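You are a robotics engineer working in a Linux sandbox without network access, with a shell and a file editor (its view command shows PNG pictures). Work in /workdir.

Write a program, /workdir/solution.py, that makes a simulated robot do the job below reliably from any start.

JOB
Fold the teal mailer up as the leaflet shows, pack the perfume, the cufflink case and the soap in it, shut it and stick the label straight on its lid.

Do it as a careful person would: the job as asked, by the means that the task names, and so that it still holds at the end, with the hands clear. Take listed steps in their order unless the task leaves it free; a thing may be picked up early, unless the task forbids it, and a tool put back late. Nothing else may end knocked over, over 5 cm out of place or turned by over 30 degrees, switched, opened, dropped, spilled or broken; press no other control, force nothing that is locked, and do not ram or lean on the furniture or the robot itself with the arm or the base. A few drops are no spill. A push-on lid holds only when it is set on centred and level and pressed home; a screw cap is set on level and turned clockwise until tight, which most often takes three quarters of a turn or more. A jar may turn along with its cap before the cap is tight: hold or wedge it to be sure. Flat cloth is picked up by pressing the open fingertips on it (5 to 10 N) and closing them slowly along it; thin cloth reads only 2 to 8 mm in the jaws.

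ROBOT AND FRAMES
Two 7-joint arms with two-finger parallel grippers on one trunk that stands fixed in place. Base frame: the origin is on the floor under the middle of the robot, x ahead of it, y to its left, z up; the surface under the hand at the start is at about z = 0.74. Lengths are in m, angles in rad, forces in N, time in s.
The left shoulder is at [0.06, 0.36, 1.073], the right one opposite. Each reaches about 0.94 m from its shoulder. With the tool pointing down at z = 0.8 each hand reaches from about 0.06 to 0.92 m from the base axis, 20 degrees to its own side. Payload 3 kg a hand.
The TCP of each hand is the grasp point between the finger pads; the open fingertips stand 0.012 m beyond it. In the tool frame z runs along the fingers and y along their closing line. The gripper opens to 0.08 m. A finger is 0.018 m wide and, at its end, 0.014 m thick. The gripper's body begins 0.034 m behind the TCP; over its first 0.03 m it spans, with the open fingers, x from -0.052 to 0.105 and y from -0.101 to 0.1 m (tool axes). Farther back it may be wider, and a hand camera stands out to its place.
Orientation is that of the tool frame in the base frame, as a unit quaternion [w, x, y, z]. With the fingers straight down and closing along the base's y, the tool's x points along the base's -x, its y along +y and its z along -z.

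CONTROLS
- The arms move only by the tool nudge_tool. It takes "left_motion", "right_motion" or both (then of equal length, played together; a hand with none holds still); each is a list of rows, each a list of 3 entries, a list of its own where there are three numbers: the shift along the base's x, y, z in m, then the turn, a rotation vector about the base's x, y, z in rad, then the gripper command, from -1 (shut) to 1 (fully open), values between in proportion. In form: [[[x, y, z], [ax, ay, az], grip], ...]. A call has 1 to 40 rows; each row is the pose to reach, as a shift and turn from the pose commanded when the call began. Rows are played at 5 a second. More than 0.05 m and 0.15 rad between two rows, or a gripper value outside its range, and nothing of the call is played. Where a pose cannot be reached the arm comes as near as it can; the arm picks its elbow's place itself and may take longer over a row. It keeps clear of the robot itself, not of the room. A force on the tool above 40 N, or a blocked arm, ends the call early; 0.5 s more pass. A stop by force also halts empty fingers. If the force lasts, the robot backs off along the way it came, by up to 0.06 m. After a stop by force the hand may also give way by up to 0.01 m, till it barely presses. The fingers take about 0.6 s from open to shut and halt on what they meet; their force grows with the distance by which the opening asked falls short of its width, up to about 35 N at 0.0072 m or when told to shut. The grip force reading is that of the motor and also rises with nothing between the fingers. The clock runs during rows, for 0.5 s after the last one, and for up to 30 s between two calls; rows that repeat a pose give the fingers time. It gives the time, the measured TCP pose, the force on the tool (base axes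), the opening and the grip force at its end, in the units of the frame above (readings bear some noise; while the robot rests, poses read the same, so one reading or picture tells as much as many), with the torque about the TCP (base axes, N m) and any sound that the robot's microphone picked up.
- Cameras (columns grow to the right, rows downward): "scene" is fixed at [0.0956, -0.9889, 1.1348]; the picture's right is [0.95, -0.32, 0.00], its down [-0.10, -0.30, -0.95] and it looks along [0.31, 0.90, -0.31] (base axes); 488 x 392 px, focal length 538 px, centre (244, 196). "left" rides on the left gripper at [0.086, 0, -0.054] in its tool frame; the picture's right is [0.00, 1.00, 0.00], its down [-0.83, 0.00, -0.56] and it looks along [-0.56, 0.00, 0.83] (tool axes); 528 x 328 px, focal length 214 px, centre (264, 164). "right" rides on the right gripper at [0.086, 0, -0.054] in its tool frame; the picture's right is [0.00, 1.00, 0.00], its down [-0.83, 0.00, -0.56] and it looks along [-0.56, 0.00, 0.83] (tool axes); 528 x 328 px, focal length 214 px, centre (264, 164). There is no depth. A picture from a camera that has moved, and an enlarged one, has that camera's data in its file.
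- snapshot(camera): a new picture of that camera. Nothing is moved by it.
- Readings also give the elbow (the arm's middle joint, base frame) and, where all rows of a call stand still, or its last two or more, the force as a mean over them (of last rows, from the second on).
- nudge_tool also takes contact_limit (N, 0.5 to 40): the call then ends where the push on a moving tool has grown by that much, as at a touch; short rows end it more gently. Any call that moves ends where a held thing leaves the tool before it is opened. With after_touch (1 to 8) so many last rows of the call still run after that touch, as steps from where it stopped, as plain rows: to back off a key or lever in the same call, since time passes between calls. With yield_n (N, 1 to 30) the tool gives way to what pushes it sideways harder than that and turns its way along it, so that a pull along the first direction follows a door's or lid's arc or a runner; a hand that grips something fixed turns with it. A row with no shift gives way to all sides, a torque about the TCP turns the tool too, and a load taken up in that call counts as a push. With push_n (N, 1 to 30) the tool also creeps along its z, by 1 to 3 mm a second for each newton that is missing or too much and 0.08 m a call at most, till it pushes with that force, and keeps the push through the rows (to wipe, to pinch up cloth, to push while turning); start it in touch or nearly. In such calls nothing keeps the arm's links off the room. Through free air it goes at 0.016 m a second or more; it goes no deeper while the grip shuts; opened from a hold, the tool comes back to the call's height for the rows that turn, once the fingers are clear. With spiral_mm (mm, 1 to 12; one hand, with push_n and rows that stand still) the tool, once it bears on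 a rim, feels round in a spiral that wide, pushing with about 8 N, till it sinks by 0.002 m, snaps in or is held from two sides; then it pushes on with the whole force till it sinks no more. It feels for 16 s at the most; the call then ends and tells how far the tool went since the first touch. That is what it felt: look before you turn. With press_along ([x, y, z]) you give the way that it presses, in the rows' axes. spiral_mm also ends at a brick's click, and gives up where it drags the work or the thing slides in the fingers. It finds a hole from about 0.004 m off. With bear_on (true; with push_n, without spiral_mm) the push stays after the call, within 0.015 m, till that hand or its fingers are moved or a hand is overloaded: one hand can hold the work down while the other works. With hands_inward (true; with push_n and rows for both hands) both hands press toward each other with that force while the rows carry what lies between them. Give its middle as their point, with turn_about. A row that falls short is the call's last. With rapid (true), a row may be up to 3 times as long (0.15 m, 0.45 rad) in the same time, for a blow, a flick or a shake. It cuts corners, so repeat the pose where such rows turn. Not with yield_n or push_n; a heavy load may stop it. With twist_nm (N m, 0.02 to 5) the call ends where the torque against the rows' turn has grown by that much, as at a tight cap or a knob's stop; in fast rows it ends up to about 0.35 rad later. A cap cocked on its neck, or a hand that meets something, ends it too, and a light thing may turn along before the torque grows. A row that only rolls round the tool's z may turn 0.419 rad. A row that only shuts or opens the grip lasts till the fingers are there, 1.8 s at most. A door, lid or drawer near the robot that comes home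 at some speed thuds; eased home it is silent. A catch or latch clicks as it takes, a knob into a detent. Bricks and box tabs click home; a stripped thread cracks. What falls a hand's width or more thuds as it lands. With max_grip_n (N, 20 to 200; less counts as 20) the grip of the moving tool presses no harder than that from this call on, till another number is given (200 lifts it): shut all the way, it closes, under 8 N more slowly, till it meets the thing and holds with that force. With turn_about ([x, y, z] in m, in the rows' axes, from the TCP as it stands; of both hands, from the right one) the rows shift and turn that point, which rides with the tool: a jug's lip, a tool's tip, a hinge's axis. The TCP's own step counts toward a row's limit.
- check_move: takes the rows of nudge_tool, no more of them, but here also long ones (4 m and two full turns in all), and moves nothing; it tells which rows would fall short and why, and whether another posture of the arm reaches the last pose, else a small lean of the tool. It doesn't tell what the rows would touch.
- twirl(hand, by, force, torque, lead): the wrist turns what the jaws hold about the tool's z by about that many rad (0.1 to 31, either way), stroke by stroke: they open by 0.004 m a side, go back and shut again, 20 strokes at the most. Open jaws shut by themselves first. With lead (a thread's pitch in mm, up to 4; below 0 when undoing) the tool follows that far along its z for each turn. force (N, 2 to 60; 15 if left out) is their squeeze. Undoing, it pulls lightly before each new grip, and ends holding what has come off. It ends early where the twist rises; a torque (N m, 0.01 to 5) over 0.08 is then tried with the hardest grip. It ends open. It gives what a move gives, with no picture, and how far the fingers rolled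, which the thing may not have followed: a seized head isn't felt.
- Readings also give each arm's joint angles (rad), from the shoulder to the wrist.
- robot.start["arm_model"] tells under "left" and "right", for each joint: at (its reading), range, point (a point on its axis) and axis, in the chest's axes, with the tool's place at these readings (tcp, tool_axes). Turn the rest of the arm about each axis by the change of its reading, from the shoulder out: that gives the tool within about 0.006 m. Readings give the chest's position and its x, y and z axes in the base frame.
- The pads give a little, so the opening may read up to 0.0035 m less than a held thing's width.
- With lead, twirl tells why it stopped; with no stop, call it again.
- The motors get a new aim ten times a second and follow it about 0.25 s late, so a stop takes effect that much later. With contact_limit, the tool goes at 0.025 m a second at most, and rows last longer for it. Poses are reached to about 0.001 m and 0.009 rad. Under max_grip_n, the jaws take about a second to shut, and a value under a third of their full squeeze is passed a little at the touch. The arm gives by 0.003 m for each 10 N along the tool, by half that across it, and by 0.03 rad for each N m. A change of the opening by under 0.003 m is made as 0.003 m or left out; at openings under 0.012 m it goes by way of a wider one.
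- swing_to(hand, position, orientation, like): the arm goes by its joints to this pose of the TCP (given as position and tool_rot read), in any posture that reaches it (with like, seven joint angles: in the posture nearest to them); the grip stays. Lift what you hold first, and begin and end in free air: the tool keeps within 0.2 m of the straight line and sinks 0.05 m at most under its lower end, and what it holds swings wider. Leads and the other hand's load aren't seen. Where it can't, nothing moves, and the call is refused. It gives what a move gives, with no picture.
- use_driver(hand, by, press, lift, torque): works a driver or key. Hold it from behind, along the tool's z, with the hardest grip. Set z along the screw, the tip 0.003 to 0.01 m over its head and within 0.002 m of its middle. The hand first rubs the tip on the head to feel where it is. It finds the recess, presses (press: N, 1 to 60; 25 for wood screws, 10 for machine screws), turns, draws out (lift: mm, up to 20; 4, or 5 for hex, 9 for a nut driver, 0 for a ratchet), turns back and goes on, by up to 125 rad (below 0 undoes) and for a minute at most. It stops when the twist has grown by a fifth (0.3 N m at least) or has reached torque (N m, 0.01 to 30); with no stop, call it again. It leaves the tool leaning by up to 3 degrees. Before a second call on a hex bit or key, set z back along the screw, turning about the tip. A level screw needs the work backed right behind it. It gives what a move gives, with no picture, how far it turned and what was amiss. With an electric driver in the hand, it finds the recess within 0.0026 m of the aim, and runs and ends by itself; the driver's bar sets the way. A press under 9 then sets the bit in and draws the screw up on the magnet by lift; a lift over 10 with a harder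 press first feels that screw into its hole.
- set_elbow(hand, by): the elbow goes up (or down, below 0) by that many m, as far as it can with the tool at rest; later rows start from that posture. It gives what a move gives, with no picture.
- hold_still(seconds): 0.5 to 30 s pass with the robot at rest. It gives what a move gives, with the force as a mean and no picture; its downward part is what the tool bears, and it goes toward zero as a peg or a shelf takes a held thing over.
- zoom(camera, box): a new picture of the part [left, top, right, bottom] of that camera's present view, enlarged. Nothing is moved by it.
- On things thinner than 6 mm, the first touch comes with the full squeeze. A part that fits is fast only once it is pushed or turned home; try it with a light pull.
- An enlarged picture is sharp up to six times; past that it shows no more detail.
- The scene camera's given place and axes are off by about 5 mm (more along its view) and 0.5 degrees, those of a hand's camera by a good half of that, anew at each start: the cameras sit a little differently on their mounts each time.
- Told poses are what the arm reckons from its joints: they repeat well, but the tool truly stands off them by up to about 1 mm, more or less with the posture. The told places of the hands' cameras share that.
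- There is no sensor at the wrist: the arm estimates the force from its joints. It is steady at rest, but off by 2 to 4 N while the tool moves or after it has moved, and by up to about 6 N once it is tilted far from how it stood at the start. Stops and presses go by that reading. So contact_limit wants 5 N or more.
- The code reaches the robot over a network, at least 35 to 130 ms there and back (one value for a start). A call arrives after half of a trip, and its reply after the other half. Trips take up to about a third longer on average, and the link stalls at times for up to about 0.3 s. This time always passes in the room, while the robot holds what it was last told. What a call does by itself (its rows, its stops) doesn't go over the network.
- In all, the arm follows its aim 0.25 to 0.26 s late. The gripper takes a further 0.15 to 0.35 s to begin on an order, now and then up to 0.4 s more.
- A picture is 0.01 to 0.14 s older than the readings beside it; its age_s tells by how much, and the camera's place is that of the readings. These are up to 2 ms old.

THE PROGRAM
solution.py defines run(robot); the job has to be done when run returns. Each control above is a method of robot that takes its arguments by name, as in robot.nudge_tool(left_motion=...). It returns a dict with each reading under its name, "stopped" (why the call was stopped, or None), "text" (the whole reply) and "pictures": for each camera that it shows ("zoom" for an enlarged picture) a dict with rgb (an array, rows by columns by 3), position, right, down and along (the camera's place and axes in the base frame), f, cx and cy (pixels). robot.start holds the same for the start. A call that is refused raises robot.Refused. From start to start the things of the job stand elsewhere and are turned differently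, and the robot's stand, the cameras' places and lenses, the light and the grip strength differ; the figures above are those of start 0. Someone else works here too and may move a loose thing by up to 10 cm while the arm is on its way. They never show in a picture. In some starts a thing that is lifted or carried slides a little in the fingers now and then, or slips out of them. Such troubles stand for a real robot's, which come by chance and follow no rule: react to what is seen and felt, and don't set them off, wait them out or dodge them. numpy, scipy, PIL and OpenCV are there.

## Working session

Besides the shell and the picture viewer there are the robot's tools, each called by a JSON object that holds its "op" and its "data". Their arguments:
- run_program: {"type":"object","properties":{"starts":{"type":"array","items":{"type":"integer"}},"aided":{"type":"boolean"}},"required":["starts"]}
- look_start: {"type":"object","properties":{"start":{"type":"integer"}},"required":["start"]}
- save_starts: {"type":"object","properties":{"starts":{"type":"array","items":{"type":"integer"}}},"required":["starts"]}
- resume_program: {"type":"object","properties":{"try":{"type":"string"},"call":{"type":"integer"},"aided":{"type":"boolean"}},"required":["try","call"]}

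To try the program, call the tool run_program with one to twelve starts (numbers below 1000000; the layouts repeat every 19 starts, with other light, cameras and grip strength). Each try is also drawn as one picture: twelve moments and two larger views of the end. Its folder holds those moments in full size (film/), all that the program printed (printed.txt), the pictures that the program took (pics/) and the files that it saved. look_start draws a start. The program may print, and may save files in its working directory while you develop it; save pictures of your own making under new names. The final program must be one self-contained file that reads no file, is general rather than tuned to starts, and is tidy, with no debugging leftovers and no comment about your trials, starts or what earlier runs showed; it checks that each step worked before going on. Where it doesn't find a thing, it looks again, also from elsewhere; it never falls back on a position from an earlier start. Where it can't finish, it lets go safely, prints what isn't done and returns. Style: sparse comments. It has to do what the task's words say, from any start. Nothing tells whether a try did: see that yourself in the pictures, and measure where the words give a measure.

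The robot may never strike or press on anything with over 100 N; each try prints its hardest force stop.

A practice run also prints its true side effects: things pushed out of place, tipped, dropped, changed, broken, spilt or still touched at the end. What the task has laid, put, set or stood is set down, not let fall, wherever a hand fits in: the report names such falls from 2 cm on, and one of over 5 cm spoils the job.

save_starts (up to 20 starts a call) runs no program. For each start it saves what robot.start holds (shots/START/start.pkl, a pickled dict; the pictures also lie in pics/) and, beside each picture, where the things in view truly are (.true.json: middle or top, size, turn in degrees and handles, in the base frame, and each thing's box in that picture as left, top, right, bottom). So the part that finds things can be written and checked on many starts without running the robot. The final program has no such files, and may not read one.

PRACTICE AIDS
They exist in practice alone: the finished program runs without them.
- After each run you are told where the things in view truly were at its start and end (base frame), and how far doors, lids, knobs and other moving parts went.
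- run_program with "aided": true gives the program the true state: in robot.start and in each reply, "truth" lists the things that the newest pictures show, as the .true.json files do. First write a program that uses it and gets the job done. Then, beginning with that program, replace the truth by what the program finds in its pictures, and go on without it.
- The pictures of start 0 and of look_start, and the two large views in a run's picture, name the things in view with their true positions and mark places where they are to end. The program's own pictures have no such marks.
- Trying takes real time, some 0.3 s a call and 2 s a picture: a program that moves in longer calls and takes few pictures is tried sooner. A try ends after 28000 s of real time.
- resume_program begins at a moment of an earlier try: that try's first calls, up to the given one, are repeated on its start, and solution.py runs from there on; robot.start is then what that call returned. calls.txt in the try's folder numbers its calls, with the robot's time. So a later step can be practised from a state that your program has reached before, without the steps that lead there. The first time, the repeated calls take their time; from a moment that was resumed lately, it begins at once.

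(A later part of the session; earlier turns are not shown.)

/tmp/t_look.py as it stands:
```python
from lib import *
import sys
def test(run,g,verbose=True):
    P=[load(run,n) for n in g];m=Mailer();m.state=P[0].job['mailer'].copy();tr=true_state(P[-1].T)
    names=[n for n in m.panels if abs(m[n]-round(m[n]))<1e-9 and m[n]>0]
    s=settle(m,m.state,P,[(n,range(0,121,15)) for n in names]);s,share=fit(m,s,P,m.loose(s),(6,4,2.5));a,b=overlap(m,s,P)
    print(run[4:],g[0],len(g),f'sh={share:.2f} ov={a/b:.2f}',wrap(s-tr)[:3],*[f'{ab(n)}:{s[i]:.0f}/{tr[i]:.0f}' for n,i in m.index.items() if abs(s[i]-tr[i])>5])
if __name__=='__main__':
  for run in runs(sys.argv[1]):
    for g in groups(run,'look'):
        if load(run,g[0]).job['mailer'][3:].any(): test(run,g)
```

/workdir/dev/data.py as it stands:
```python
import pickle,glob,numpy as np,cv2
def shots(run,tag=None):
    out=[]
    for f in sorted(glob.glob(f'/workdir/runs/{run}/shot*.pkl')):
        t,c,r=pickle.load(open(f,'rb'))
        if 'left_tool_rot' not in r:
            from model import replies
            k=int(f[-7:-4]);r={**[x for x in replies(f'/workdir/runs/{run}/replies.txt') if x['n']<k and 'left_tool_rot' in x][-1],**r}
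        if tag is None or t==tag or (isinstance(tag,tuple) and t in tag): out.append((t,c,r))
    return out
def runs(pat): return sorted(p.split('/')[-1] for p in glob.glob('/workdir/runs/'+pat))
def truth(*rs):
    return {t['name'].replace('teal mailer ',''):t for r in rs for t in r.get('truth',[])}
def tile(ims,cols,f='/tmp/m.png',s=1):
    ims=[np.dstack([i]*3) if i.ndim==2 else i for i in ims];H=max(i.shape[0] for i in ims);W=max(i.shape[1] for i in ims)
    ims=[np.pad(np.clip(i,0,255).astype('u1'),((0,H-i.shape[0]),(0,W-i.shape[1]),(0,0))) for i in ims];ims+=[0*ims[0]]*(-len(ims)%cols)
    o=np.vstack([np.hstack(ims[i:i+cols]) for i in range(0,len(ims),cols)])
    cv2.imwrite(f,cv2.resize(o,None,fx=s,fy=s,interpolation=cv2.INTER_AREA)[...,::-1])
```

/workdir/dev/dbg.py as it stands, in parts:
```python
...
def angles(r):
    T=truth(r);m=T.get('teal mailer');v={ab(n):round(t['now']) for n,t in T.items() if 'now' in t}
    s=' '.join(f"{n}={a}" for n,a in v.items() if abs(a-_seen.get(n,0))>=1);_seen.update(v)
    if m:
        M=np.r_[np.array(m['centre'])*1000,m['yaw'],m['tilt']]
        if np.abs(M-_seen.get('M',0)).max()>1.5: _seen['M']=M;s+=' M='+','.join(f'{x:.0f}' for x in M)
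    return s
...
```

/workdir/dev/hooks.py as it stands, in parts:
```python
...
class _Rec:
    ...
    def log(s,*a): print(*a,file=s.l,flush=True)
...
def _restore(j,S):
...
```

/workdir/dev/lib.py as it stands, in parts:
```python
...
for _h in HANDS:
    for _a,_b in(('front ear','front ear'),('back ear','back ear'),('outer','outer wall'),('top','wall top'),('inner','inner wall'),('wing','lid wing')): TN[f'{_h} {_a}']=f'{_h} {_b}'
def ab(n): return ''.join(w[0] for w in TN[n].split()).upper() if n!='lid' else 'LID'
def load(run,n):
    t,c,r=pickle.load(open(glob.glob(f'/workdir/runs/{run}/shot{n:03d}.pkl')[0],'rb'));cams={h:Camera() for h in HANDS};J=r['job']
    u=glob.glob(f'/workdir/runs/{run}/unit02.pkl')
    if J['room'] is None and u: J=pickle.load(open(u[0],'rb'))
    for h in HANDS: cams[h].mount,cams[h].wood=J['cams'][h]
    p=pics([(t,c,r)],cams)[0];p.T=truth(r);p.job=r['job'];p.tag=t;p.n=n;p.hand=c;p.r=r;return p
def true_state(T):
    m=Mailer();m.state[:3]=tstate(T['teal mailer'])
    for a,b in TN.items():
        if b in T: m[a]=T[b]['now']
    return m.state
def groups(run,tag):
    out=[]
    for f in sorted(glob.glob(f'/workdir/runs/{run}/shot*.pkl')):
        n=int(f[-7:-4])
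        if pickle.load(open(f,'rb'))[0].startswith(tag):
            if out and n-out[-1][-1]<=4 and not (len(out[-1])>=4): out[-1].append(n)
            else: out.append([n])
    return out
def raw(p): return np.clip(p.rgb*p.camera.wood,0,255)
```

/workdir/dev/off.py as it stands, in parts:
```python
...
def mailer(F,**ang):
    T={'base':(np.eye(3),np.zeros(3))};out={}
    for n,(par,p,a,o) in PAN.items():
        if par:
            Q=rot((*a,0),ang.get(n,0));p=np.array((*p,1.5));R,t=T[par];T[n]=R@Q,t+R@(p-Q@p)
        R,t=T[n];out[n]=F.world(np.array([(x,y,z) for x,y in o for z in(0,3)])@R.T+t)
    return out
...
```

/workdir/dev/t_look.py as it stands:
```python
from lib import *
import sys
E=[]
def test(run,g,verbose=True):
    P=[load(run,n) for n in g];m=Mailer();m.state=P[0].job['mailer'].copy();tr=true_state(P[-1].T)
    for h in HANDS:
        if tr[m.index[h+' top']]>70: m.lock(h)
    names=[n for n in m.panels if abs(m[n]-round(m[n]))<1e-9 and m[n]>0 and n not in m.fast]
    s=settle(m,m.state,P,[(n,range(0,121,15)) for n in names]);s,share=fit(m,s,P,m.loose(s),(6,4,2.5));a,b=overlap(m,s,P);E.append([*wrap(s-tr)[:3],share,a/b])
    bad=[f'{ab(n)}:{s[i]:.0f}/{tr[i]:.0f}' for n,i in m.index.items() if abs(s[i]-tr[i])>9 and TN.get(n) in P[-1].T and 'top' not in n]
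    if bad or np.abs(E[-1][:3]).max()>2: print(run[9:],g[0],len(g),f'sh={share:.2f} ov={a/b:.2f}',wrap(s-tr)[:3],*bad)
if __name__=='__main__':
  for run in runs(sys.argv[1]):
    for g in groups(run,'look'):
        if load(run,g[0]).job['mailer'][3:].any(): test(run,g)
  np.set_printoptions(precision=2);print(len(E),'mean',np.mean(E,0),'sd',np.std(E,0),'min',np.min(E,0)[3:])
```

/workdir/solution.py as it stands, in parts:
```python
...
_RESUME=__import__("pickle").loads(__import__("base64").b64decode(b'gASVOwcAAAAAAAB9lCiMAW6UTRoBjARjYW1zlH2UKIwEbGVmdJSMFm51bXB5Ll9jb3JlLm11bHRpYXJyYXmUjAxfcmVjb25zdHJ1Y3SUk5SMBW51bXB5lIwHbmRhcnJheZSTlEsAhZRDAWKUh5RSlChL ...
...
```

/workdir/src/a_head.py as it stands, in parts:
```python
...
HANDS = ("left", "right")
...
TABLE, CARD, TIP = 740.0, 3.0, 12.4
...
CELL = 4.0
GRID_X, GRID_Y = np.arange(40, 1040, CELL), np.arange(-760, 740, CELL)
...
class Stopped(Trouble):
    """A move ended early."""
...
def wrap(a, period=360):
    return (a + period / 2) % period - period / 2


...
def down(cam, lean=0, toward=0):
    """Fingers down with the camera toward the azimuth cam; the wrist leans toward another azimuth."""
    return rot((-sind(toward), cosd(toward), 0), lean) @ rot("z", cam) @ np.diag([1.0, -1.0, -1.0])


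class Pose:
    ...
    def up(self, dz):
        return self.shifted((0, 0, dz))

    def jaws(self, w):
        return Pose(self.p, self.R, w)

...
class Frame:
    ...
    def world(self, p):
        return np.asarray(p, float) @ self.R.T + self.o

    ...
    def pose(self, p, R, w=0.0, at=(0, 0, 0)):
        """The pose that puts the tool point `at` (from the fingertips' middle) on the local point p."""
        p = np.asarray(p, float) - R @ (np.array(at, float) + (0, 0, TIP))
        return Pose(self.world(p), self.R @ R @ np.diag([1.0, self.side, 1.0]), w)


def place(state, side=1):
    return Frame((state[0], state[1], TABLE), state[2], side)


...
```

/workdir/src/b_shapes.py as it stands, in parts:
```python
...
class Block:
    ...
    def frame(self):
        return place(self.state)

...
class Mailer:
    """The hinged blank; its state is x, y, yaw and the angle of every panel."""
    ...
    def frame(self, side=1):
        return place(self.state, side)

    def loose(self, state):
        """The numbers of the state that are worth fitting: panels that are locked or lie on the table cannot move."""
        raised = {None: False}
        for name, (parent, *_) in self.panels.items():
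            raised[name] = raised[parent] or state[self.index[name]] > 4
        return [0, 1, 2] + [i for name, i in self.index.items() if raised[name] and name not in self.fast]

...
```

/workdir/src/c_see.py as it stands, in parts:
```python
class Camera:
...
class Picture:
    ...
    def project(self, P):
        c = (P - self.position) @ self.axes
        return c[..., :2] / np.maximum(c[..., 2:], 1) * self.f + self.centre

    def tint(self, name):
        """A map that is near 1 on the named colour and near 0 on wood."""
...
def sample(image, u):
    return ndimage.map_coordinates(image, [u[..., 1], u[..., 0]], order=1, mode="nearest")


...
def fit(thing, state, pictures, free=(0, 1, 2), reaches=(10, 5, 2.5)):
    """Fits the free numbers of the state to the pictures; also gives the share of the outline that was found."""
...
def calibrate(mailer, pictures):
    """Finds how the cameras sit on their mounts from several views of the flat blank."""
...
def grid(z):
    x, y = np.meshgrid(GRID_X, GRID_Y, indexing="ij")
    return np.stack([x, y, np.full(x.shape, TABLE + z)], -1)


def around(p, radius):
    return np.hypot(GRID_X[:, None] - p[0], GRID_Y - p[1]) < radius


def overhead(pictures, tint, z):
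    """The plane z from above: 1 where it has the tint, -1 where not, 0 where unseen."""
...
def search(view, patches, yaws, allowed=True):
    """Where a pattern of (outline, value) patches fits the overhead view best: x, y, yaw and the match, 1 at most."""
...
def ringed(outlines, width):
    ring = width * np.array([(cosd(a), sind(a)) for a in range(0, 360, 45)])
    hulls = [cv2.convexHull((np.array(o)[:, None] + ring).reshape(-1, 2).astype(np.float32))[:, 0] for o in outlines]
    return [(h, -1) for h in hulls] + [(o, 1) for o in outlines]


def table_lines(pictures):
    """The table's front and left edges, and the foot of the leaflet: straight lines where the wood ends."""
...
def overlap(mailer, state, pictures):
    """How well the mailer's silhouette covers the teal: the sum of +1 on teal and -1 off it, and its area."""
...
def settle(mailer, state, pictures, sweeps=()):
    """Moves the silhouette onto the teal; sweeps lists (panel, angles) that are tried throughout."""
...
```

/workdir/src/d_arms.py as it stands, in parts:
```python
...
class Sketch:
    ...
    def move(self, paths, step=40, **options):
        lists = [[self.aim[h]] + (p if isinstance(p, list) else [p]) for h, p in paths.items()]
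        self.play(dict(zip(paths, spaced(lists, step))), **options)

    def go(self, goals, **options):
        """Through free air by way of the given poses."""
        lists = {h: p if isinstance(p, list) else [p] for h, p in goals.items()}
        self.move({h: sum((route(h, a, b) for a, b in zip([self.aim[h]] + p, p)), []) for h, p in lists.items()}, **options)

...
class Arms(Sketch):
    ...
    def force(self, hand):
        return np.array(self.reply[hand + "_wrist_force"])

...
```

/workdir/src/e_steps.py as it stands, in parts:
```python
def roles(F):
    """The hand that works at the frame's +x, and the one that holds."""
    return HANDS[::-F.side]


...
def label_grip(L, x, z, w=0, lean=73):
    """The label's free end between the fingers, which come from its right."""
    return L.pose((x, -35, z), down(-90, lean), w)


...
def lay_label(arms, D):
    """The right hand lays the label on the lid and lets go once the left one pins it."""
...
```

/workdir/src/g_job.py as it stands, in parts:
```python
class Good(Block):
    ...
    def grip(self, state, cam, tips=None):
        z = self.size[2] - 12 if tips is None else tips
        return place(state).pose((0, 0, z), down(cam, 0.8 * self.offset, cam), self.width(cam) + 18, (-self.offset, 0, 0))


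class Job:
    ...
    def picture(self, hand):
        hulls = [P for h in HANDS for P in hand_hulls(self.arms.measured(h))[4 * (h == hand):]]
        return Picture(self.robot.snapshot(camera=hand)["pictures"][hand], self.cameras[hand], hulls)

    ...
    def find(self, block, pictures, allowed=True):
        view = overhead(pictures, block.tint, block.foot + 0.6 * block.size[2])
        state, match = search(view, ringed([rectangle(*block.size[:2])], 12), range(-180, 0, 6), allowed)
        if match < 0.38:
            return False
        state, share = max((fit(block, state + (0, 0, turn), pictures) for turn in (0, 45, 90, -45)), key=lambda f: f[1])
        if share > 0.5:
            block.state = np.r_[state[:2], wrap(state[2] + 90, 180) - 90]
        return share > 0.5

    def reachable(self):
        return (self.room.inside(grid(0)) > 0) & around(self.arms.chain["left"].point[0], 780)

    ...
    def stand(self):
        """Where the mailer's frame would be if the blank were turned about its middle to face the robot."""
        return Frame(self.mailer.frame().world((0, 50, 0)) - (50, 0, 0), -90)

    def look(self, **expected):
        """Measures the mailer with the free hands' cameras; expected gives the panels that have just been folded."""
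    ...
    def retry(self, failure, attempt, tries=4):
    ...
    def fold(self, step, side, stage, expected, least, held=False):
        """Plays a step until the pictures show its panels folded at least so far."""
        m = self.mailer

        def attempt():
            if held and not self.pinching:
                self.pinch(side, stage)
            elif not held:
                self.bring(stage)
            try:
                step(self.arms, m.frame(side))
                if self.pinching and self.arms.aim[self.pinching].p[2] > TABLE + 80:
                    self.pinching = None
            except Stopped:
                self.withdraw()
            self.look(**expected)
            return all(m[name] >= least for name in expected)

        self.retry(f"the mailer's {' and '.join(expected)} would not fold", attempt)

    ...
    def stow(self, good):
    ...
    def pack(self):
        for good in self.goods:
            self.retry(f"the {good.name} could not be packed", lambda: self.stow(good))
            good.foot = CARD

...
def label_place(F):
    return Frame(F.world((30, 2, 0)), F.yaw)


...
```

```bash
cd /workdir; ./ed <<'E'
@@ g_
        for name, angle in expected.items():
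            m[name] = angle
        for higher in (0, 0, 90, 0):
=>
        before, sweeps = m.state[3:].copy(), [(name, range(angle, -1, -15)) for name, angle in expected.items()]
        for name, angle in expected.items():
            m[name] = angle
        for higher in (0, 0, 90, 0):
@@ g_
            state = settle(m, m.state, pictures, [(name, range(0, 121, 15)) for name in expected])
            state, share = fit(m, state, pictures, m.loose(state), (6, 4, 2.5))
            score, area = overlap(m, state, pictures)
            if share > 0.4 and score > 0.7 * area:
                m.state = state
                if not higher and np.linalg.norm(self.stand().o - stand.o) < 45:
                    return
=>
            guesses = [m.state] + [np.r_[m.state[:3], before]] * bool(expected)
            state = max((settle(m, guess, pictures, sweeps) for guess in guesses), key=lambda s: overlap(m, s, pictures)[0])
            state, share = fit(m, state, pictures, m.loose(state), (6, 4, 2.5))
            score, area = overlap(m, state, pictures)
            if share > 0.5 and score > 0.4 * area:
                m.state = state
                if not higher and np.linalg.norm(self.stand().o - stand.o) < 45:
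                    return pictures
@@ g_
        self.look(front=90)
=>
        self.mailer["front"] = 90
        self.look()
@@ b_
{"left top", "right top"}
=>
{"left top", "right top", "tuck"}
@@ c_
np.ones((75, 75), np.uint8)
=>
np.ones((101, 101), np.uint8)
@@ /workdir/dev/t_look.py
    s=settle(m,m.state,P,[(n,range(0,121,15)) for n in names]);
=>
    names=[n for n in names if not(n=='front' and m[n]==90)]
    s=settle(m,m.state,P,[(n,range(int(m[n]),-1,-15)) for n in names]);
E
./py dev/t_look.py '067_start[03]*' | grep -v LIW > /tmp/a.txt & ./py dev/t_look.py '067_start[67]*' | grep -v LIW; wait; cat /tmp/a.txt; ./py dev/t_goods.py '06[6789]*' | cut -c1-200 | grep case; grep -h -i -m3 "contact\|touch" runs/0[0-6]*/replies.txt | sort | uniq -c | sort -rn | head -5 | cut -c1-260
```

```text
6 114 4 sh=0.89 ov=0.92 [ 1.7 -0.6  0.2] BW:80/144
7 159 4 sh=0.90 ov=0.90 [ 1.3 -0.8  0.4] BW:80/143
7 172 2 sh=0.85 ov=0.95 [ 2.3 -0.9  0.5]
7 186 2 sh=0.87 ov=0.94 [ 2.4 -0.6  0.4] TF:9/-0
7 196 2 sh=0.83 ov=0.92 [ 2.3 -0.7  0.6]
7 244 2 sh=0.85 ov=0.93 [ 2.5 -1.5  0.5]
33 mean [ 1.67 -1.12  0.04  0.85  0.92] sd [0.5  0.52 0.41 0.07 0.03] min [0.68 0.87]
0 149 4 sh=0.92 ov=0.89 [ 0.7 -0.7  0.2] BW:81/145
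30 98 4 sh=0.91 ov=0.96 [ 0.3 -0.5 -0.2] RFE:5/-8
30 119 4 sh=0.90 ov=0.90 [ 0.2 -0.5  0. ] BW:81/145
34 mean [ 0.63 -0.69  0.04  0.87  0.91] sd [0.39 0.46 0.29 0.07 0.03] min [0.65 0.86]
('cufflink case', 'false') 89 [(0.5, 0.66, '68_start30', 296), (0.41, 0.75, '67_start6', 2), (0.41, 0.75, '66_start6', 2)]
('cufflink case', 'near') 34 max err [ 3.33  5.42 89.58] mean [1.06 0.84 3.08] match [0.66 0.7  0.7 ] share [0.52 0.55 0.61] ('066_start14', 32)
('cufflink case', 'wide') 14 max err [2.03 1.47 1.03] mean [0.98 0.79 0.39] match [0.75 0.78 0.78] share [0.8 0.8 0.8] ('066_start30', 2)
```

```bash
cd /workdir; sed -i 's/if share > 0.5:$/if share > 0.4:/; s/return share > 0.5$/return share > 0.4/' src/g_job.py; cat > dev/t_cal.py <<'E'
from lib import *
import sys
for run in runs(sys.argv[1]):
    g=sum(groups(run,'survey'),[])[:6];P=[load(run,n) for n in g];cams={h:Camera() for h in HANDS}
    for p in P: cams[p.hand].wood=p.camera.wood;p.camera=cams[p.hand]
    m=Mailer();m.state[:3],match=search(overhead(P[2:4],'teal',CARD),ringed([p[3] for p in m.panels.values()],25),range(-180,180,4))
    c=calibrate(m,P);tr=true_state(P[-1].T);*L,lm=table_lines(P[:4]);E=[]
    for g in groups(run,'look')[-6:]:
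        Q=[load(run,n) for n in g];t=true_state(Q[-1].T)
        for p in Q: p.camera=cams[p.hand]
        E.append(wrap(fit(m,t,Q,m.loose(t),(6,4,2.5))[0]-t)[:3])
    print(run,f'{match:.2f} cal={c:.2f}',wrap(m.state-tr)[:3],'later',np.median(E,0) if E else '',*L,f'{lm:.2f}')
E
./py dev/t_cal.py '067*' & ./py dev/t_cal.py '066_start8'; wait
```

```text
066_start8 0.69 cal=0.96 [-0.7 -0.1  0.2] later [-0.8 -0.   0.2] 188.0 552.0 [664. 208. -96.] 0.62
067_start0 0.66 cal=0.88 [ 0.5 -0.5 -0.2] later [ 0.7 -0.7 -0.1] 192.0 500.0 [640.  52. -84.] 0.63
067_start12 0.76 cal=0.95 [ 0.5 -0.2  0.1] later [ 0.3 -0.9 -0.2] 396.0 652.0 [900. 164. -84.] 0.54
067_start14 0.78 cal=0.89 [1.  0.  0.5] later [0.7 0.7 0. ] 244.0 548.0 [748. 200. -90.] 0.53
067_start30 0.77 cal=0.96 [ 0.4  0.5 -0.3] later [ 0.2 -0.2 -0. ] 296.0 552.0 [712. 212. -90.] 0.60
067_start6 0.76 cal=0.96 [ 0.7 -0.4  0.2] later [ 1.1 -0.7  0.2] 244.0 548.0 [716. 144. -78.] 0.56
067_start7 0.79 cal=0.93 [ 0.5 -1.4  0.4] later [ 0.7 -1.2 -0.4] 244.0 652.0 [716. 268. -90.] 0.52
```

```bash
cd /workdir; cat > /tmp/t.py <<'E'
from lib import *
ims=[]
for run in ('067_start7','067_start12','067_start0'):
    P=[load(run,n) for n in sum(groups(run,'survey'),[])[:4]]
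    for p in (P[0],P[2]):
        u=p.project(grid(0));im=np.dstack([sample(raw(p)[...,k],u)*sample(p.clear,u) for k in range(3)])
        for y in (450,550,650): im[::4,int((y-GRID_Y[0])/CELL)]=(255,0,0)
        ims.append(im[::-1,::-1][:,:200])
tile(ims,6,s=1.4)
E
./py /tmp/t.py
```

```text
(no output)
```

View /tmp/m.png

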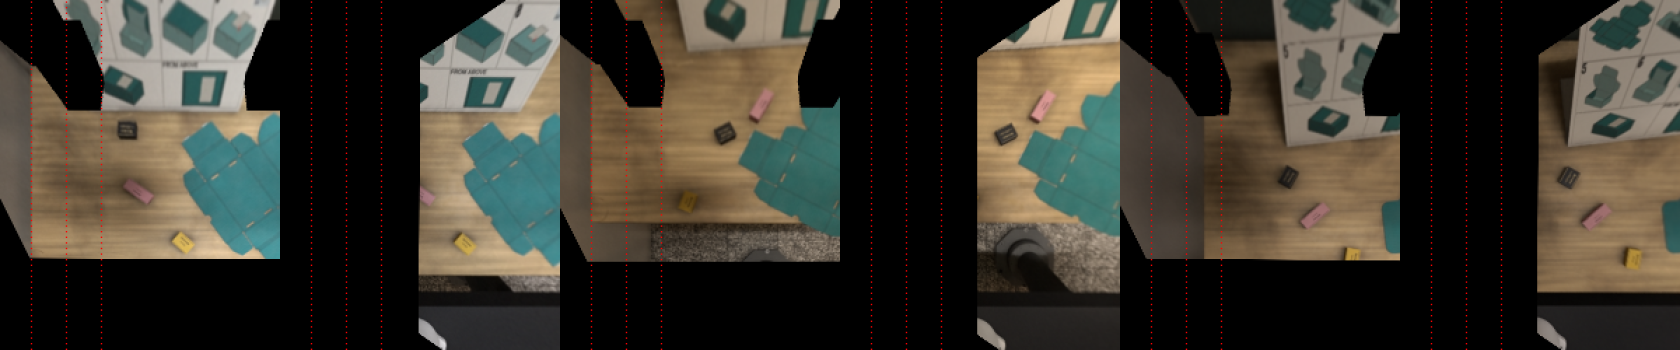

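```bash
cd /workdir; grep -h -o "stopped in row [0-9]* ([a-z ]*): [^;(]*" runs/*/replies.txt | sed 's/.*): //' | sed 's/[0-9.]\+/N/g' | sort | uniq -c | sort -rn | head; ./ed <<'E'
@@ g_
self.find(good, wide[:1], self.reachable())
=>
self.find(good, [wide[0], across[0]], self.reachable())
@@ g_
            self.mailer[hand + " inner"] = 42
            self.fold(curl_side, side, hand, {hand + " outer": 36, hand + " inner": 42}, 20, held=True)
            self.fold(lambda arms, F: lock_side(arms, F, side < 0), side, hand,
                      {hand + " outer": 90, hand + " top": 85, hand + " inner": 95, "back": 90}, 75, held=True)
=>
            self.fold(curl_side, side, hand, {hand + " outer": 44, hand + " inner": 28}, 0.6, held=True)
            self.lock(hand, side)

    def lock(self, hand, side):
        self.arms.sounds = ""
        self.fold(lambda arms, F: lock_side(arms, F, side < 0), side, hand,
                  {hand + " outer": 90, hand + " top": 79, hand + " inner": 101, "back": 89}, 0.9, held=True)
        self.mailer.lock(hand)
        if self.arms.sounds.count("click") < 2:
            self.fold(press_again, side, hand, {hand + " outer": 90}, 0.9)
@@ g_
{"back": 43}, 33)
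=>
{"back": 43}, 0.77)
@@ g_
{"front": 85}, 75)
=>
{"front": 85}, 0.88)
@@ g_
{"back": 78}, 62)
=>
{"back": 78}, 0.8)
@@ g_
hand + " front ear": 73}, 50, held=True)
=>
hand + " front ear": 73}, 0.7, held=True)
@@ g_
        """Plays a step until the pictures show its panels folded at least so far."""
=>
        """Plays a step until the pictures show its panels folded by at least that share of the expected angles."""
@@ g_
            return all(m[name] >= least for name in expected)
=>
            return all(m[name] >= least * angle for name, angle in expected.items() if not name.endswith(("top", "inner")))
@@ e_
    astride = lambda z, w, lean=0: F.pose((87.5, -2, z + 9), down(-90, lean, 180), w, (0, 0, -9))
=>
@@ e_
    arms.move({work: roll[:2]}, 8)
=>
    arms.move({work: roll[:2]}, 8)
    if np.linalg.norm(arms.force(work)) > 20:
        raise Stopped("the side wall is jammed")
@@ e_
    arms.move({work: roll[2:] + [astride(22, 13)]}, 6)
    arms.move({work: [astride(20, 13), astride(18, 13)] + [astride(18, 8.7)] * 3 + [astride(16, 8.7)]})
    arms.sounds = ""
    for z, lean in ((15, 2), (14, 4), (12, 5), (10, 5)):
        if arms.sounds.count("click") < 2:
            arms.move({work: [astride(z, 8.7, lean)] * 2})
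    arms.move({work: astride(19, 8.7, 2)})
    arms.move({work: [astride(19, 24, 2), astride(22, 30)] + [F.pose((62, -2, z), down(-90), 80) for z in (24, 40, 100)]}, 15)
=>
    arms.move({work: roll[2:] + [astride(F, 22, 13)]}, 6)
    press_side(arms, F)
@@ e_
def lock_side(arms, F, back_is_loose):
=>
def astride(F, z, w, lean=0):
    return F.pose((87.5, -2, z + 9), down(-90, lean, 180), w, (0, 0, -9))


def press_side(arms, F):
    """The jaws keep the two walls together while the palm presses the tabs into their slots."""
    work = roles(F)[0]
    arms.move({work: [astride(F, 20, 13), astride(F, 18, 13)] + [astride(F, 18, 8.7)] * 3 + [astride(F, 16, 8.7)]})
    for z, lean in ((15, 2), (14, 4), (12, 5), (10, 5), (8.5, 5)):
        if arms.sounds.count("click") < 2:
            arms.move({work: [astride(F, z, 8.7, lean)] * 2})
    arms.move({work: astride(F, 19, 8.7, 2)})
    arms.move({work: [astride(F, 19, 24, 2), astride(F, 22, 30)] + [F.pose((62, -2, z), down(-90), 80) for z in (24, 40, 100)]}, 15)


def press_again(arms, F):
    arms.go({roles(F)[0]: astride(F, 100, 60)})
    arms.move({roles(F)[0]: [astride(F, 30, 60), astride(F, 24, 30), astride(F, 22, 13), astride(F, 22, 13)]}, 8)
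    press_side(arms, F)


def lock_side(arms, F, back_is_loose):
@@ e_
        arms.move({hold: [above, prop(66, 295), prop(52)]})
=>
        arms.move({hold: [above, prop(66, 295), prop(52)]}, 30)
@@ g_
        self.arms.move({"left": [grip.up(z) for z in (24, 17, 13, 10, 7, 4, 2, 0)]})
=>
        was = good.state
        if not self.find(good, [self.picture("left")], around(was, 20)) or np.abs(wrap(good.state - was, 180)).max() > 6:
            raise Stopped(f"the {good.name} has moved")
        self.arms.move({"left": grip}, 5, contact_limit=8)
@@ g_
        self.arms.move({"left": [q.jaws(0).up(z) for z in (12, 6, 3, 1, 0)]}, 12)
=>
        with suppress(Stopped):
            self.arms.move({"left": [q.jaws(0).up(z) for z in (6, 3, 1, 0)]}, 5, contact_limit=8)
@@ g_
        self.picture("left")
        self.arms.move({"left": [over.up(100).jaws(80), beside.up(110).jaws(80)]})
        self.look()
        return True
=>
        self.arms.move({"left": [over.up(100).jaws(80), beside.up(110).jaws(80)]})

    def packed(self, good):
        """Whether the last look showed enough of a good's colour inside the mailer."""
        P = self.mailer.frame().world(np.mgrid[-76:77:2, -52:53:2, 22:23].reshape(3, -1).T)
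        seen = [(sample(p.tint(good.tint) * p.clear, p.project(P)) > 0.6).sum() * 4 for p in self.pictures[-2:]]
        return np.mean(seen) > 0.4 * good.size[0] * good.size[1]
@@ g_
        for good in self.goods:
            self.retry(f"the {good.name} could not be packed", lambda: self.stow(good))
=>
        def attempt():
            if not self.packed(good):
                self.stow(good)
                self.look()
            return self.packed(good)

        for good in self.goods:
            self.retry(f"the {good.name} could not be packed", attempt, 7)
@@ g_
                    return pictures
=>
                    self.pictures = pictures
                    return
@@ g_
        self.room, self.stages, self.pinching = None, {}, None
=>
        self.room, self.stages, self.pinching, self.pictures = None, {}, None, []
@@ g_
        self.mailer["tuck"] = 90
        self.fold(shut_lid, -1, "finish", {"lid": 90}, 84)
=>
        self.fold(shut_lid, -1, "finish", {"lid": 90, "tuck": 90}, 0.94)
@@ g_
{hand + " wing": 91}, 75)
=>
{hand + " wing": 91}, 0.82)
@@ /workdir/dev/hooks.py
'fold','retry',
=>
'fold','lock','retry',
@@ /workdir/dev/hooks.py
_U['i']==_RESUME['i']: _restore(j,_RESUME)
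=>
_U['i']==_RESUME['i']:
                _restore(j,_RESUME)
                if _U['i']>13: _U['depth']+=1;j.look();_U['depth']-=1
E
cat > /tmp/t.py <<'E'
from lib import *
for run in ('068*','069*'):
  for g in groups(run,'look')[-3:] if run=='068*' else groups(run,'look')[:2]:
    Q=[load(run,n) for n in g];F=place(true_state(Q[-1].T))
    P=F.world(np.mgrid[-76:77:2, -52:53:2, 22:23].reshape(3, -1).T)
    print(g,{t:[int((sample(p.tint(t) * p.clear, p.project(P)) > 0.6).sum() * 4) for p in Q[-2:]] for t in ('pink','black','yellow')})
E
./py /tmp/t.py
```

```text
     79 the force on the tool passed its limit at N N 
      9 the held thing left the tool
      1 the arm was blocked 
[239, 240, 242, 245] {'pink': [0, 0], 'black': [3644, 3536], 'yellow': [0, 0]}
[254, 255, 257, 260] {'pink': [0, 0], 'black': [3632, 3424], 'yellow': [0, 0]}
[275, 276, 278, 281] {'pink': [1660, 2676], 'black': [6824, 5952], 'yellow': [0, 0]}
[296, 297, 299, 302] {'pink': [1652, 2668], 'black': [11504, 9072], 'yellow': [0, 0]}
[315, 316, 318, 321] {'pink': [1636, 2664], 'black': [11088, 9632], 'yellow': [680, 1720]}
```

```bash
cd /workdir; cat > /tmp/t.py <<'E'
from lib import *
ims=[]
for run,n in (('068*',278),('069*',318),('069*',321)):
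    p=load(run,n);F=place(true_state(p.T));u=p.project(F.world(np.moveaxis(np.mgrid[-90:91:1, -65:66:1, 22:23],0,-1)[:,:,0]))
    ims+=[np.dstack([sample(raw(p)[...,k],u) for k in range(3)])*1.5]+[sample(p.tint(t),u)*200 for t in('teal','black','pink','yellow')]+[(sample(p.teal,u)+1)*120,sample(np.log(p.rgb[...,1]/p.rgb[...,0]),u)*200]
    print([round(float(np.median(sample(p.tint('teal'),u)[a,b])),2) for a,b in((slice(95,130),slice(72,100)),(slice(10,30),slice(50,100)))])
tile(ims,7,s=1.5)
E
./py /tmp/t.py
```

```text
[0.82, 0.76]
[0.19, 0.76]
[0.12, 0.69]
```

View /tmp/m.png

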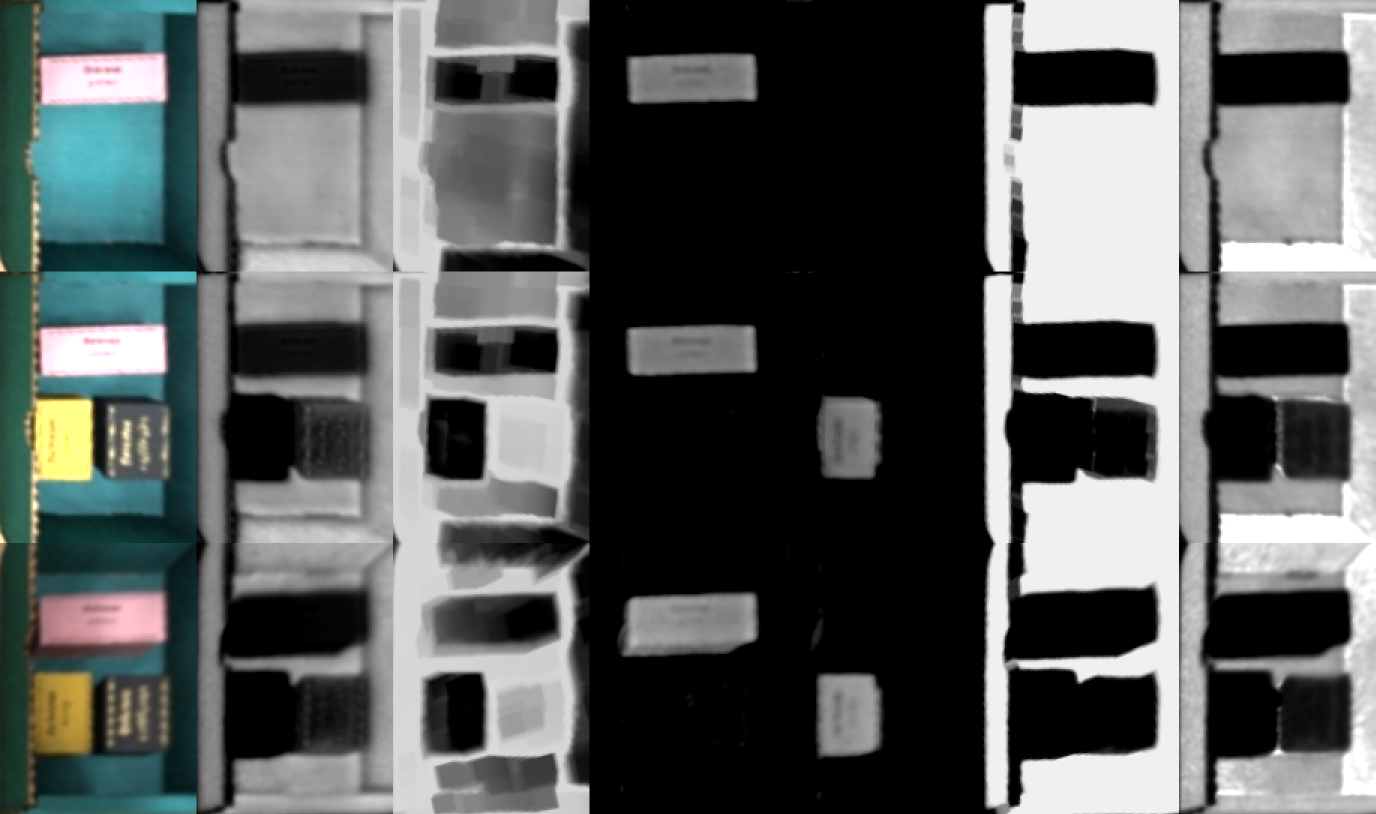

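```bash
cd /workdir; ./ed <<'E'
@@ g_
        P = self.mailer.frame().world(np.mgrid[-76:77:2, -52:53:2, 22:23].reshape(3, -1).T)
        seen = [(sample(p.tint(good.tint) * p.clear, p.project(P)) > 0.6).sum() * 4 for p in self.pictures[-2:]]
        return np.mean(seen) > 0.4 * good.size[0] * good.size[1]
=>
        return max(contents(p, self.mailer.frame(), good.tint) for p in self.pictures[-2:]) > 0.35 * good.size[0] * good.size[1]
@@ c_
def overlap(mailer, state, pictures):
=>
def contents(picture, F, tint):
    """The area inside the open mailer that a good of that tint covers."""
    u = picture.project(F.world(np.mgrid[-76:77:2, -52:53:2, 22:23].T[0]))
    teal, pink, yellow = (sample(picture.tint(name), u) for name in ("teal", "pink", "yellow"))
    kind = np.where(np.maximum(pink, yellow) < 0.2, "black", np.where(pink > yellow, "pink", "yellow"))
    return 4 * ndimage.binary_opening((teal < 0.42) & (kind == tint), np.ones((8, 8))).sum()


def overlap(mailer, state, pictures):
@@ g_
        self.picture("right")
        lay_label(
=>
        self.picture("right")
        D = label_place(self.mailer.frame())
        self.arms.go({"right": label_grip(D, 16, 165, 0, 65), "left": D.pose((-110, 25, 154), down(180, 28, 180), 0, (8, 0, 0))})
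        self.picture("right"), self.picture("left")
        self.arms.move({"right": label_grip(D, 16, 100, 0, 65)}, 20)
        self.picture("right"), self.picture("left"), self.robot.zoom(camera="scene", box=[120, 100, 400, 320])
        lay_label(
E
cat > /tmp/t.py <<'E'
from lib import *
for run in ('068*','069*'):
  for g in groups(run,'look')[-3:] if run=='068*' else groups(run,'look')[:2]:
    Q=[load(run,n) for n in g];F=place(true_state(Q[-1].T))
    print(g,{t:[int(contents(p,F,t)) for p in Q[-2:]] for t in ('pink','black','yellow')})
E
./py /tmp/t.py; ./build 99 '069_start30' 16
```

```text
[239, 240, 242, 245] {'pink': [0, 0], 'black': [0, 0], 'yellow': [0, 0]}
[254, 255, 257, 260] {'pink': [0, 0], 'black': [0, 0], 'yellow': [0, 0]}
[275, 276, 278, 281] {'pink': [2764, 3472], 'black': [0, 0], 'yellow': [0, 0]}
[296, 297, 299, 302] {'pink': [2808, 3436], 'black': [2584, 2692], 'yellow': [0, 0]}
[315, 316, 318, 321] {'pink': [2812, 3512], 'black': [2636, 2556], 'yellow': [2108, 2296]}
runs/069_start30 call 303
```

{"op": "resume_program", "data": {"try": "069_start30", "call": 303, "aided": true}}

```text
start 30: the program ran to its end; ended at 619 s after 0 calls; force stops 0; side effects: none; picture: runs/070_start30/film.png
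truly, at the start (base frame, m): teal mailer middle [0.422, 0.006, 0.741], turned -109.0 degrees; perfume middle [0.517, 0.285, 0.751], turned 5.0 degrees; teal mailer inside top [0.426, 0.005, 0.743], turned -109.0 degrees; cufflink case middle [0.402, 0.272, 0.75], turned 68.0 degrees; soap middle [0.607, 0.198, 0.749], turned 39.0 degrees; label middle [0.443, -0.446, 0.815], turned -89.0 degrees; teal mailer left inner wall middle [0.485, 0.184, 0.741], turned to 0.0 degrees (shut 90.0, open 0.0); teal mailer left wall top middle [0.474, 0.153, 0.741], turned to 0.0 degrees (shut 90.0, open 0.0); teal mailer right lid wing middle [0.557, -0.149, 0.741], turned to 0.0 degrees (shut 90.0, open 0.0); teal mailer right back ear middle [0.468, -0.13, 0.741], turned to 0.0 degrees (shut 90.0, open 0.0); teal mailer left outer wall middle [0.463, 0.121, 0.741], turned to -0.0 degrees (shut 90.0, open 0.0); teal mailer lid middle [0.59, -0.052, 0.741], turned to -0.0 degrees (shut 90.0, open 0.0); teal mailer back wall middle [0.507, -0.023, 0.741], turned to -0.0 degrees (shut 90.0, open 0.0); teal mailer left back ear middle [0.543, 0.084, 0.741], turned to 0.0 degrees (shut 90.0, open 0.0); teal mailer left front ear middle [0.377, 0.143, 0.741], turned to -0.0 degrees (shut 90.0, open 0.0); leaflet middle [0.806, 0.211, 0.873], turned -91.0 degrees
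truly, at the end (base frame, m): teal mailer middle [0.509, 0.0, 0.741], turned -93.0 degrees; perfume middle [0.512, 0.038, 0.754], turned -1.0 degrees; teal mailer inside top [0.513, 0.0, 0.743], turned -93.0 degrees; cufflink case middle [0.533, -0.024, 0.753], turned 87.0 degrees; soap middle [0.641, 0.35, 0.749], turned 90.0 degrees; label middle [0.443, -0.446, 0.815], turned -89.0 degrees; teal mailer right lid wing middle [0.565, -0.105, 0.861], turned to -1.3 degrees (shut 90.0, open 0.0); teal mailer left lid wing middle [0.569, 0.098, 0.861], turned to 17.5 degrees (shut 90.0, open 0.0); teal mailer left wall top middle [0.514, 0.088, 0.803], turned to 78.2 degrees (shut 90.0, open 0.0); teal mailer right wall top middle [0.504, -0.087, 0.803], turned to 78.3 degrees (shut 90.0, open 0.0); teal mailer left front ear middle [0.481, 0.09, 0.771], turned to 89.5 degrees (shut 90.0, open 0.0); teal mailer tuck flap middle [0.572, -0.003, 0.944], turned to 1.3 degrees (shut 90.0, open 0.0); teal mailer left outer wall middle [0.514, 0.091, 0.772], turned to 89.7 degrees (shut 90.0, open 0.0); teal mailer right outer wall middle [0.504, -0.091, 0.772], turned to 89.7 degrees (shut 90.0, open 0.0); teal mailer left inner wall middle [0.514, 0.084, 0.774], turned to 101.0 degrees (shut 90.0, open 0.0); teal mailer right inner wall middle [0.504, -0.083, 0.774], turned to 100.9 degrees (shut 90.0, open 0.0)
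truly, parts that move: teal mailer left inner wall turns from 90 (shut) to 0 (open) degrees: 0 at the start, 0 to 101 on the way, 101 at the end; teal mailer left wall top turns from 90 (shut) to 0 (open) degrees: 0 at the start, 0 to 78.2 on the way, 78.2 at the end; teal mailer right lid wing turns from 90 (shut) to 0 (open) degrees: 0 at the start, -1.3 to 0 on the way, -1.3 at the end; teal mailer right back ear turns from 90 (shut) to 0 (open) degrees: 0 at the start, 0 to 0 on the way, 0 at the end; teal mailer left outer wall turns from 90 (shut) to 0 (open) degrees: -0 at the start, -0 to 89.7 on the way, 89.7 at the end; teal mailer lid turns from 90 (shut) to 0 (open) degrees: -0 at the start, -0.8 to -0 on the way, -0.8 at the end; teal mailer back wall turns from 90 (shut) to 0 (open) degrees: -0 at the start, -0 to 89.1 on the way, 89.1 at the end; teal mailer left back ear turns from 90 (shut) to 0 (open) degrees: 0 at the start, 0 to 0 on the way, 0 at the end
e 1287, in <lambda>
    (lambda arms, F: lock_side(arms, F, s < 0), s)]
                     ~~~~~~~~~^^^^^^^^^^^^^^^^
  File "solution.py", line 937, in lock_side
    if np.linalg.norm(arms.force(work)) > 20:
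                      ^^^^^^^^^^
AttributeError: 'Sketch' object has no attribute 'force'

None t=0
```

```bash
cd /workdir; ./lg '070*' 16 99 200 | head -90
```

```text
(no output)
```

```bash
cd /workdir; ./ed <<'E'
@@ d_
        return self.aim[hand]

=>
        return self.aim[hand]

    def force(self, hand):
        return np.zeros(3)

E
cat fk; grep -n "def \|Job\." dev/fake.py | head -30; python3 -m pyflakes --version; ./build 99 '069_start30' 16
```

```text
#!/bin/bash
cd /workdir; export OMP_NUM_THREADS=1 OPENBLAS_NUM_THREADS=1; echo "$@" | tr ' ' '\n' | xargs -P2 -I{} sh -c './py dev/fake.py {} > /tmp/fk{} 2>&1'; for i in "$@"; do cat /tmp/fk$i | cut -c1-900; done
7:    def __init__(s):
11:    def reply(s):
16:    def flag(s,where,what,v,lim):
18:    def nudge_tool(s,**kw):
42:    def swing_to(s,hand,like,**kw): s.q[hand]=np.array(like);s.t+=4;s.swings+=1;return s.reply()
45:    def survey(s):
49:    def picture(s,h): return None
50:    def look(s,**e):
56:    def find(s,b,*a): s.cur=b;return True
57:    def check_grip(s,*a): pass
58:    def park(s,g,st): s.trail.append(f'{g.name[:4]}>{st[0]:.0f},{st[1]:.0f}');r=super().park(g,st);s.cur=0;return r
runs/069_start30 call 303
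python3.13: No module named pyflakes
```

{"op": "resume_program", "data": {"try": "069_start30", "call": 303, "aided": true}}

```text
start 30: the program ran to its end; ended at 851 s after 111 calls; force stops 0; side effects: none; picture: runs/071_start30/film.png
truly, at the start (base frame, m): teal mailer middle [0.422, 0.006, 0.741], turned -109.0 degrees; perfume middle [0.517, 0.285, 0.751], turned 5.0 degrees; teal mailer inside top [0.426, 0.005, 0.743], turned -109.0 degrees; cufflink case middle [0.402, 0.272, 0.75], turned 68.0 degrees; soap middle [0.607, 0.198, 0.749], turned 39.0 degrees; label middle [0.443, -0.446, 0.815], turned -89.0 degrees; teal mailer left inner wall middle [0.485, 0.184, 0.741], turned to 0.0 degrees (shut 90.0, open 0.0); teal mailer left wall top middle [0.474, 0.153, 0.741], turned to 0.0 degrees (shut 90.0, open 0.0); teal mailer right lid wing middle [0.557, -0.149, 0.741], turned to 0.0 degrees (shut 90.0, open 0.0); teal mailer right back ear middle [0.468, -0.13, 0.741], turned to 0.0 degrees (shut 90.0, open 0.0); teal mailer left outer wall middle [0.463, 0.121, 0.741], turned to -0.0 degrees (shut 90.0, open 0.0); teal mailer lid middle [0.59, -0.052, 0.741], turned to -0.0 degrees (shut 90.0, open 0.0); teal mailer back wall middle [0.507, -0.023, 0.741], turned to -0.0 degrees (shut 90.0, open 0.0); teal mailer left back ear middle [0.543, 0.084, 0.741], turned to 0.0 degrees (shut 90.0, open 0.0); teal mailer left front ear middle [0.377, 0.143, 0.741], turned to -0.0 degrees (shut 90.0, open 0.0); leaflet middle [0.806, 0.211, 0.873], turned -91.0 degrees
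truly, at the end (base frame, m): teal mailer middle [0.512, 0.002, 0.741], turned -87.0 degrees; label middle [0.443, -0.446, 0.815], turned -89.0 degrees; teal mailer right wall top middle [0.517, -0.085, 0.803], turned to 77.8 degrees (shut 90.0, open 0.0); teal mailer right lid wing middle [0.517, -0.076, 0.779], turned to 91.6 degrees (shut 90.0, open 0.0); teal mailer right front ear middle [0.484, -0.087, 0.771], turned to 89.5 degrees (shut 90.0, open 0.0); teal mailer lid middle [0.513, 0.002, 0.801], turned to 90.4 degrees (shut 90.0, open 0.0); teal mailer right inner wall middle [0.517, -0.081, 0.774], turned to 101.3 degrees (shut 90.0, open 0.0); teal mailer right outer wall middle [0.517, -0.088, 0.772], turned to 89.7 degrees (shut 90.0, open 0.0); teal mailer tuck flap middle [0.456, -0.001, 0.773], turned to 89.2 degrees (shut 90.0, open 0.0); teal mailer front wall middle [0.453, -0.001, 0.772], turned to 89.7 degrees (shut 90.0, open 0.0); teal mailer left wall top middle [0.508, 0.09, 0.803], turned to 77.5 degrees (shut 90.0, open 0.0); teal mailer back wall middle [0.571, 0.006, 0.772], turned to 90.7 degrees (shut 90.0, open 0.0); teal mailer left lid wing middle [0.508, 0.081, 0.779], turned to 91.4 degrees (shut 90.0, open 0.0); teal mailer left inner wall middle [0.508, 0.086, 0.774], turned to 101.7 degrees (shut 90.0, open 0.0); teal mailer left outer wall middle [0.508, 0.093, 0.772], turned to 89.7 degrees (shut 90.0, open 0.0); leaflet middle [0.806, 0.211, 0.873], turned -91.0 degrees
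truly, parts that move: teal mailer left inner wall turns from 90 (shut) to 0 (open) degrees: 0 at the start, 0 to 101.7 on the way, 101.7 at the end; teal mailer left wall top turns from 90 (shut) to 0 (open) degrees: 0 at the start, 0 to 78.2 on the way, 77.5 at the end; teal mailer right lid wing turns from 90 (shut) to 0 (open) degrees: 0 at the start, -1.3 to 160.8 on the way, 91.6 at the end; teal mailer right back ear turns from 90 (shut) to 0 (open) degrees: 0 at the start, 0 to 0 on the way, 0 at the end; teal mailer left outer wall turns from 90 (shut) to 0 (open) degrees: -0 at the start, -0 to 89.9 on the way, 89.7 at the end; teal mailer lid turns from 90 (shut) to 0 (open) degrees: -0 at the start, -2.1 to 90.4 on the way, 90.4 at the end; teal mailer back wall turns from 90 (shut) to 0 (open) degrees: -0 at the start, -0 to 91.2 on the way, 90.7 at the end; teal mailer left back ear turns from 90 (shut) to 0 (open) degrees: 0 at the start, 0 to 0 on the way, 0 at the end
^^^^^^^^^^^^^^^^^^^^^^^^^^^^^^^^^^^^
  File "solution.py", line 1588, in f
    s.t=o['time_s'];x=' | '.join(l[:110] for l in o['text'].split('\n') if not l.startswith(('stops so far','time_s','left_','right_','chest','left joints allow','right joints allow')))
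        ~^^^^^^^^^^
KeyError: 'time_s'

20:stick t=851
```

```bash
cd /workdir; ./lg '071*' 16 99 200 | head -90
```

```text
#### unit 16 the soap could not be pa call 312
313 636s sight+6   leaflet=806,211,873,-91,0 FW=90 BW=89 
  >find soap 641,350,-90 match=0.79 share=0.30 0.5,-0.1,0.3
315 637s pick+5   feeder=484,-445,777,-89,0 
  >find soap 641,350,-90 match=0.75 share=0.18 0.5,-0.2,0.1
319 648s stow+6   soap=483,-21,826,87,0 
320 652s set_down+2   soap=485,-21,764,87,0 
321 654s set_down+3   soap=484,-21,752,87,0 
  >look 509,0,-93 share=0.74 ov=0.62 err=0.5,0.4,-0.5
#### unit 17 fold_wing call 331
334 681s fold_wing+11   mailer=508,2,741,-94,0 perfume=512,40,754,-2,0 case=533,-22,753,86,0 soap=484,-19,752,86,0 RLW=105 
335 686s fold_wing+12   mailer=506,2,742,-94,0 perfume=510,40,754,-2,0 case=531,-22,753,86,0 soap=482,-19,752,86,0 RLW=161 TF=2 LID=-2 
336 688s fold_wing+13 lF=0,3,7  RLW=92 
  >look 507,2,-94 share=0.74 ov=0.60 err=-0.2,0.6,0.2
#### unit 18 fold_wing call 346
347 709s pinch_wall+3   RLW=114 LID=0 
348 710s swing_to   mailer=508,3,741,-93,0 perfume=512,41,754,-1,0 case=533,-21,753,87,0 soap=484,-19,752,87,0 RLW=109 
349 714s pinch_wall+5   case=531,-21,753,86,0 soap=482,-18,752,86,0 RLW=113 
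350 715s pinch_wall+6 rF=-3,-3,10  mailer=515,2,742,-90,0 perfume=517,40,754,2,0 case=540,-21,753,89,0 soap=491,-22,752,90,0 
  >look 515,1,-90 share=0.84 ov=0.63 err=0.1,-0.9,0.2 RLW:107/113
356 723s free_wall+3   RLW=92 
  >look 514,2,-90 share=0.79 ov=0.60 err=0.3,-0.5,0.4
367 744s fold_wing+10   TF=0 
368 748s fold_wing+11 rF=-1,-4,7  LLW=107 
369 752s fold_wing+12 rF=-2,-4,6  mailer=512,2,742,-89,0 perfume=514,40,754,2,0 LLW=160 LID=-2 
370 754s fold_wing+13 rF=-1,-3,8  LLW=92 
  >look 512,2,-89 share=0.79 ov=0.57 err=-0.7,-0.7,-0.4
#### unit 19 shut_lid call 380
382 786s shut_lid+15 lF=-2,1,12  mailer=513,3,744,-90,2 perfume=515,41,756,2,2 case=540,-20,754,90,2 soap=491,-20,755,90,2 TF=87 LID=4 
383 787s shut_lid+16   mailer=514,3,741,-90,0 perfume=516,41,754,2,0 case=540,-20,753,90,0 soap=491,-21,752,90,0 LID=1 
384 792s shut_lid+17   mailer=518,3,741,-91,0 perfume=520,41,754,1,0 case=544,-21,753,89,0 soap=495,-20,752,90,0 TF=84 LID=4 
385 793s shut_lid+19   mailer=514,2,741,-88,0 perfume=514,40,754,4,0 case=541,-21,753,91,0 soap=492,-23,752,93,0 TF=86 LID=2 
386 796s shut_lid+20   mailer=512,3,741,-88,0 perfume=512,41,754,4,0 case=539,-20,753,91,0 soap=490,-22,752,93,0 TF=96 LID=49 BW=91 
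387 799s shut_lid+21   TF=105 LID=69 
388 800s shut_lid+22   TF=103 
389 808s shut_lid+23 rF=-2,-3,8  soap=490,-24,752,94,0 TF=89 LID=90 
  >look 512,2,-87 share=0.70 ov=0.78 err=0.3,-0.2,-0.1 LID:119/90
  !! CHEAT lid
#### unit 20 stick call 399
  >find label 816,-520,-158 match=0.56 share=0.51 13.0,-73.8,-68.5
402 834s take_label+1   reel=930,-610,754,-90,0 
409 shot  RFE=90
Traceback (most recent call last):
  File "solution.py", line 1656, in run
    try: _run(R)
         ~~~~^^^
  File "solution.py", line 1544, in run
    part()
    ~~~~^^
  File "solution.py", line 1623, in g
    try: return f(j,*a,**kw)
                ~^^^^^^^^^^^
  File "solution.py", line 1529, in stick
    self.picture("right"), self.picture("left"), self.robot.zoom(camera="scene", box=[120, 100, 400, 320])
                                                 ~~~~~~~~~~~~~~~^^^^^^^^^^^^^^^^^^^^^^^^^^^^^^^^^^^^^^^^^^
  File "solution.py", line 1588, in f
    s.t=o['time_s'];x=' | '.join(l[:110] for l in o['text'].split('\n') if not l.startswith(('stops so far','time_s','left_','right_','chest','left joints allow','right joints allow')))
        ~^^^^^^^^^^
KeyError: 'time_s'
```

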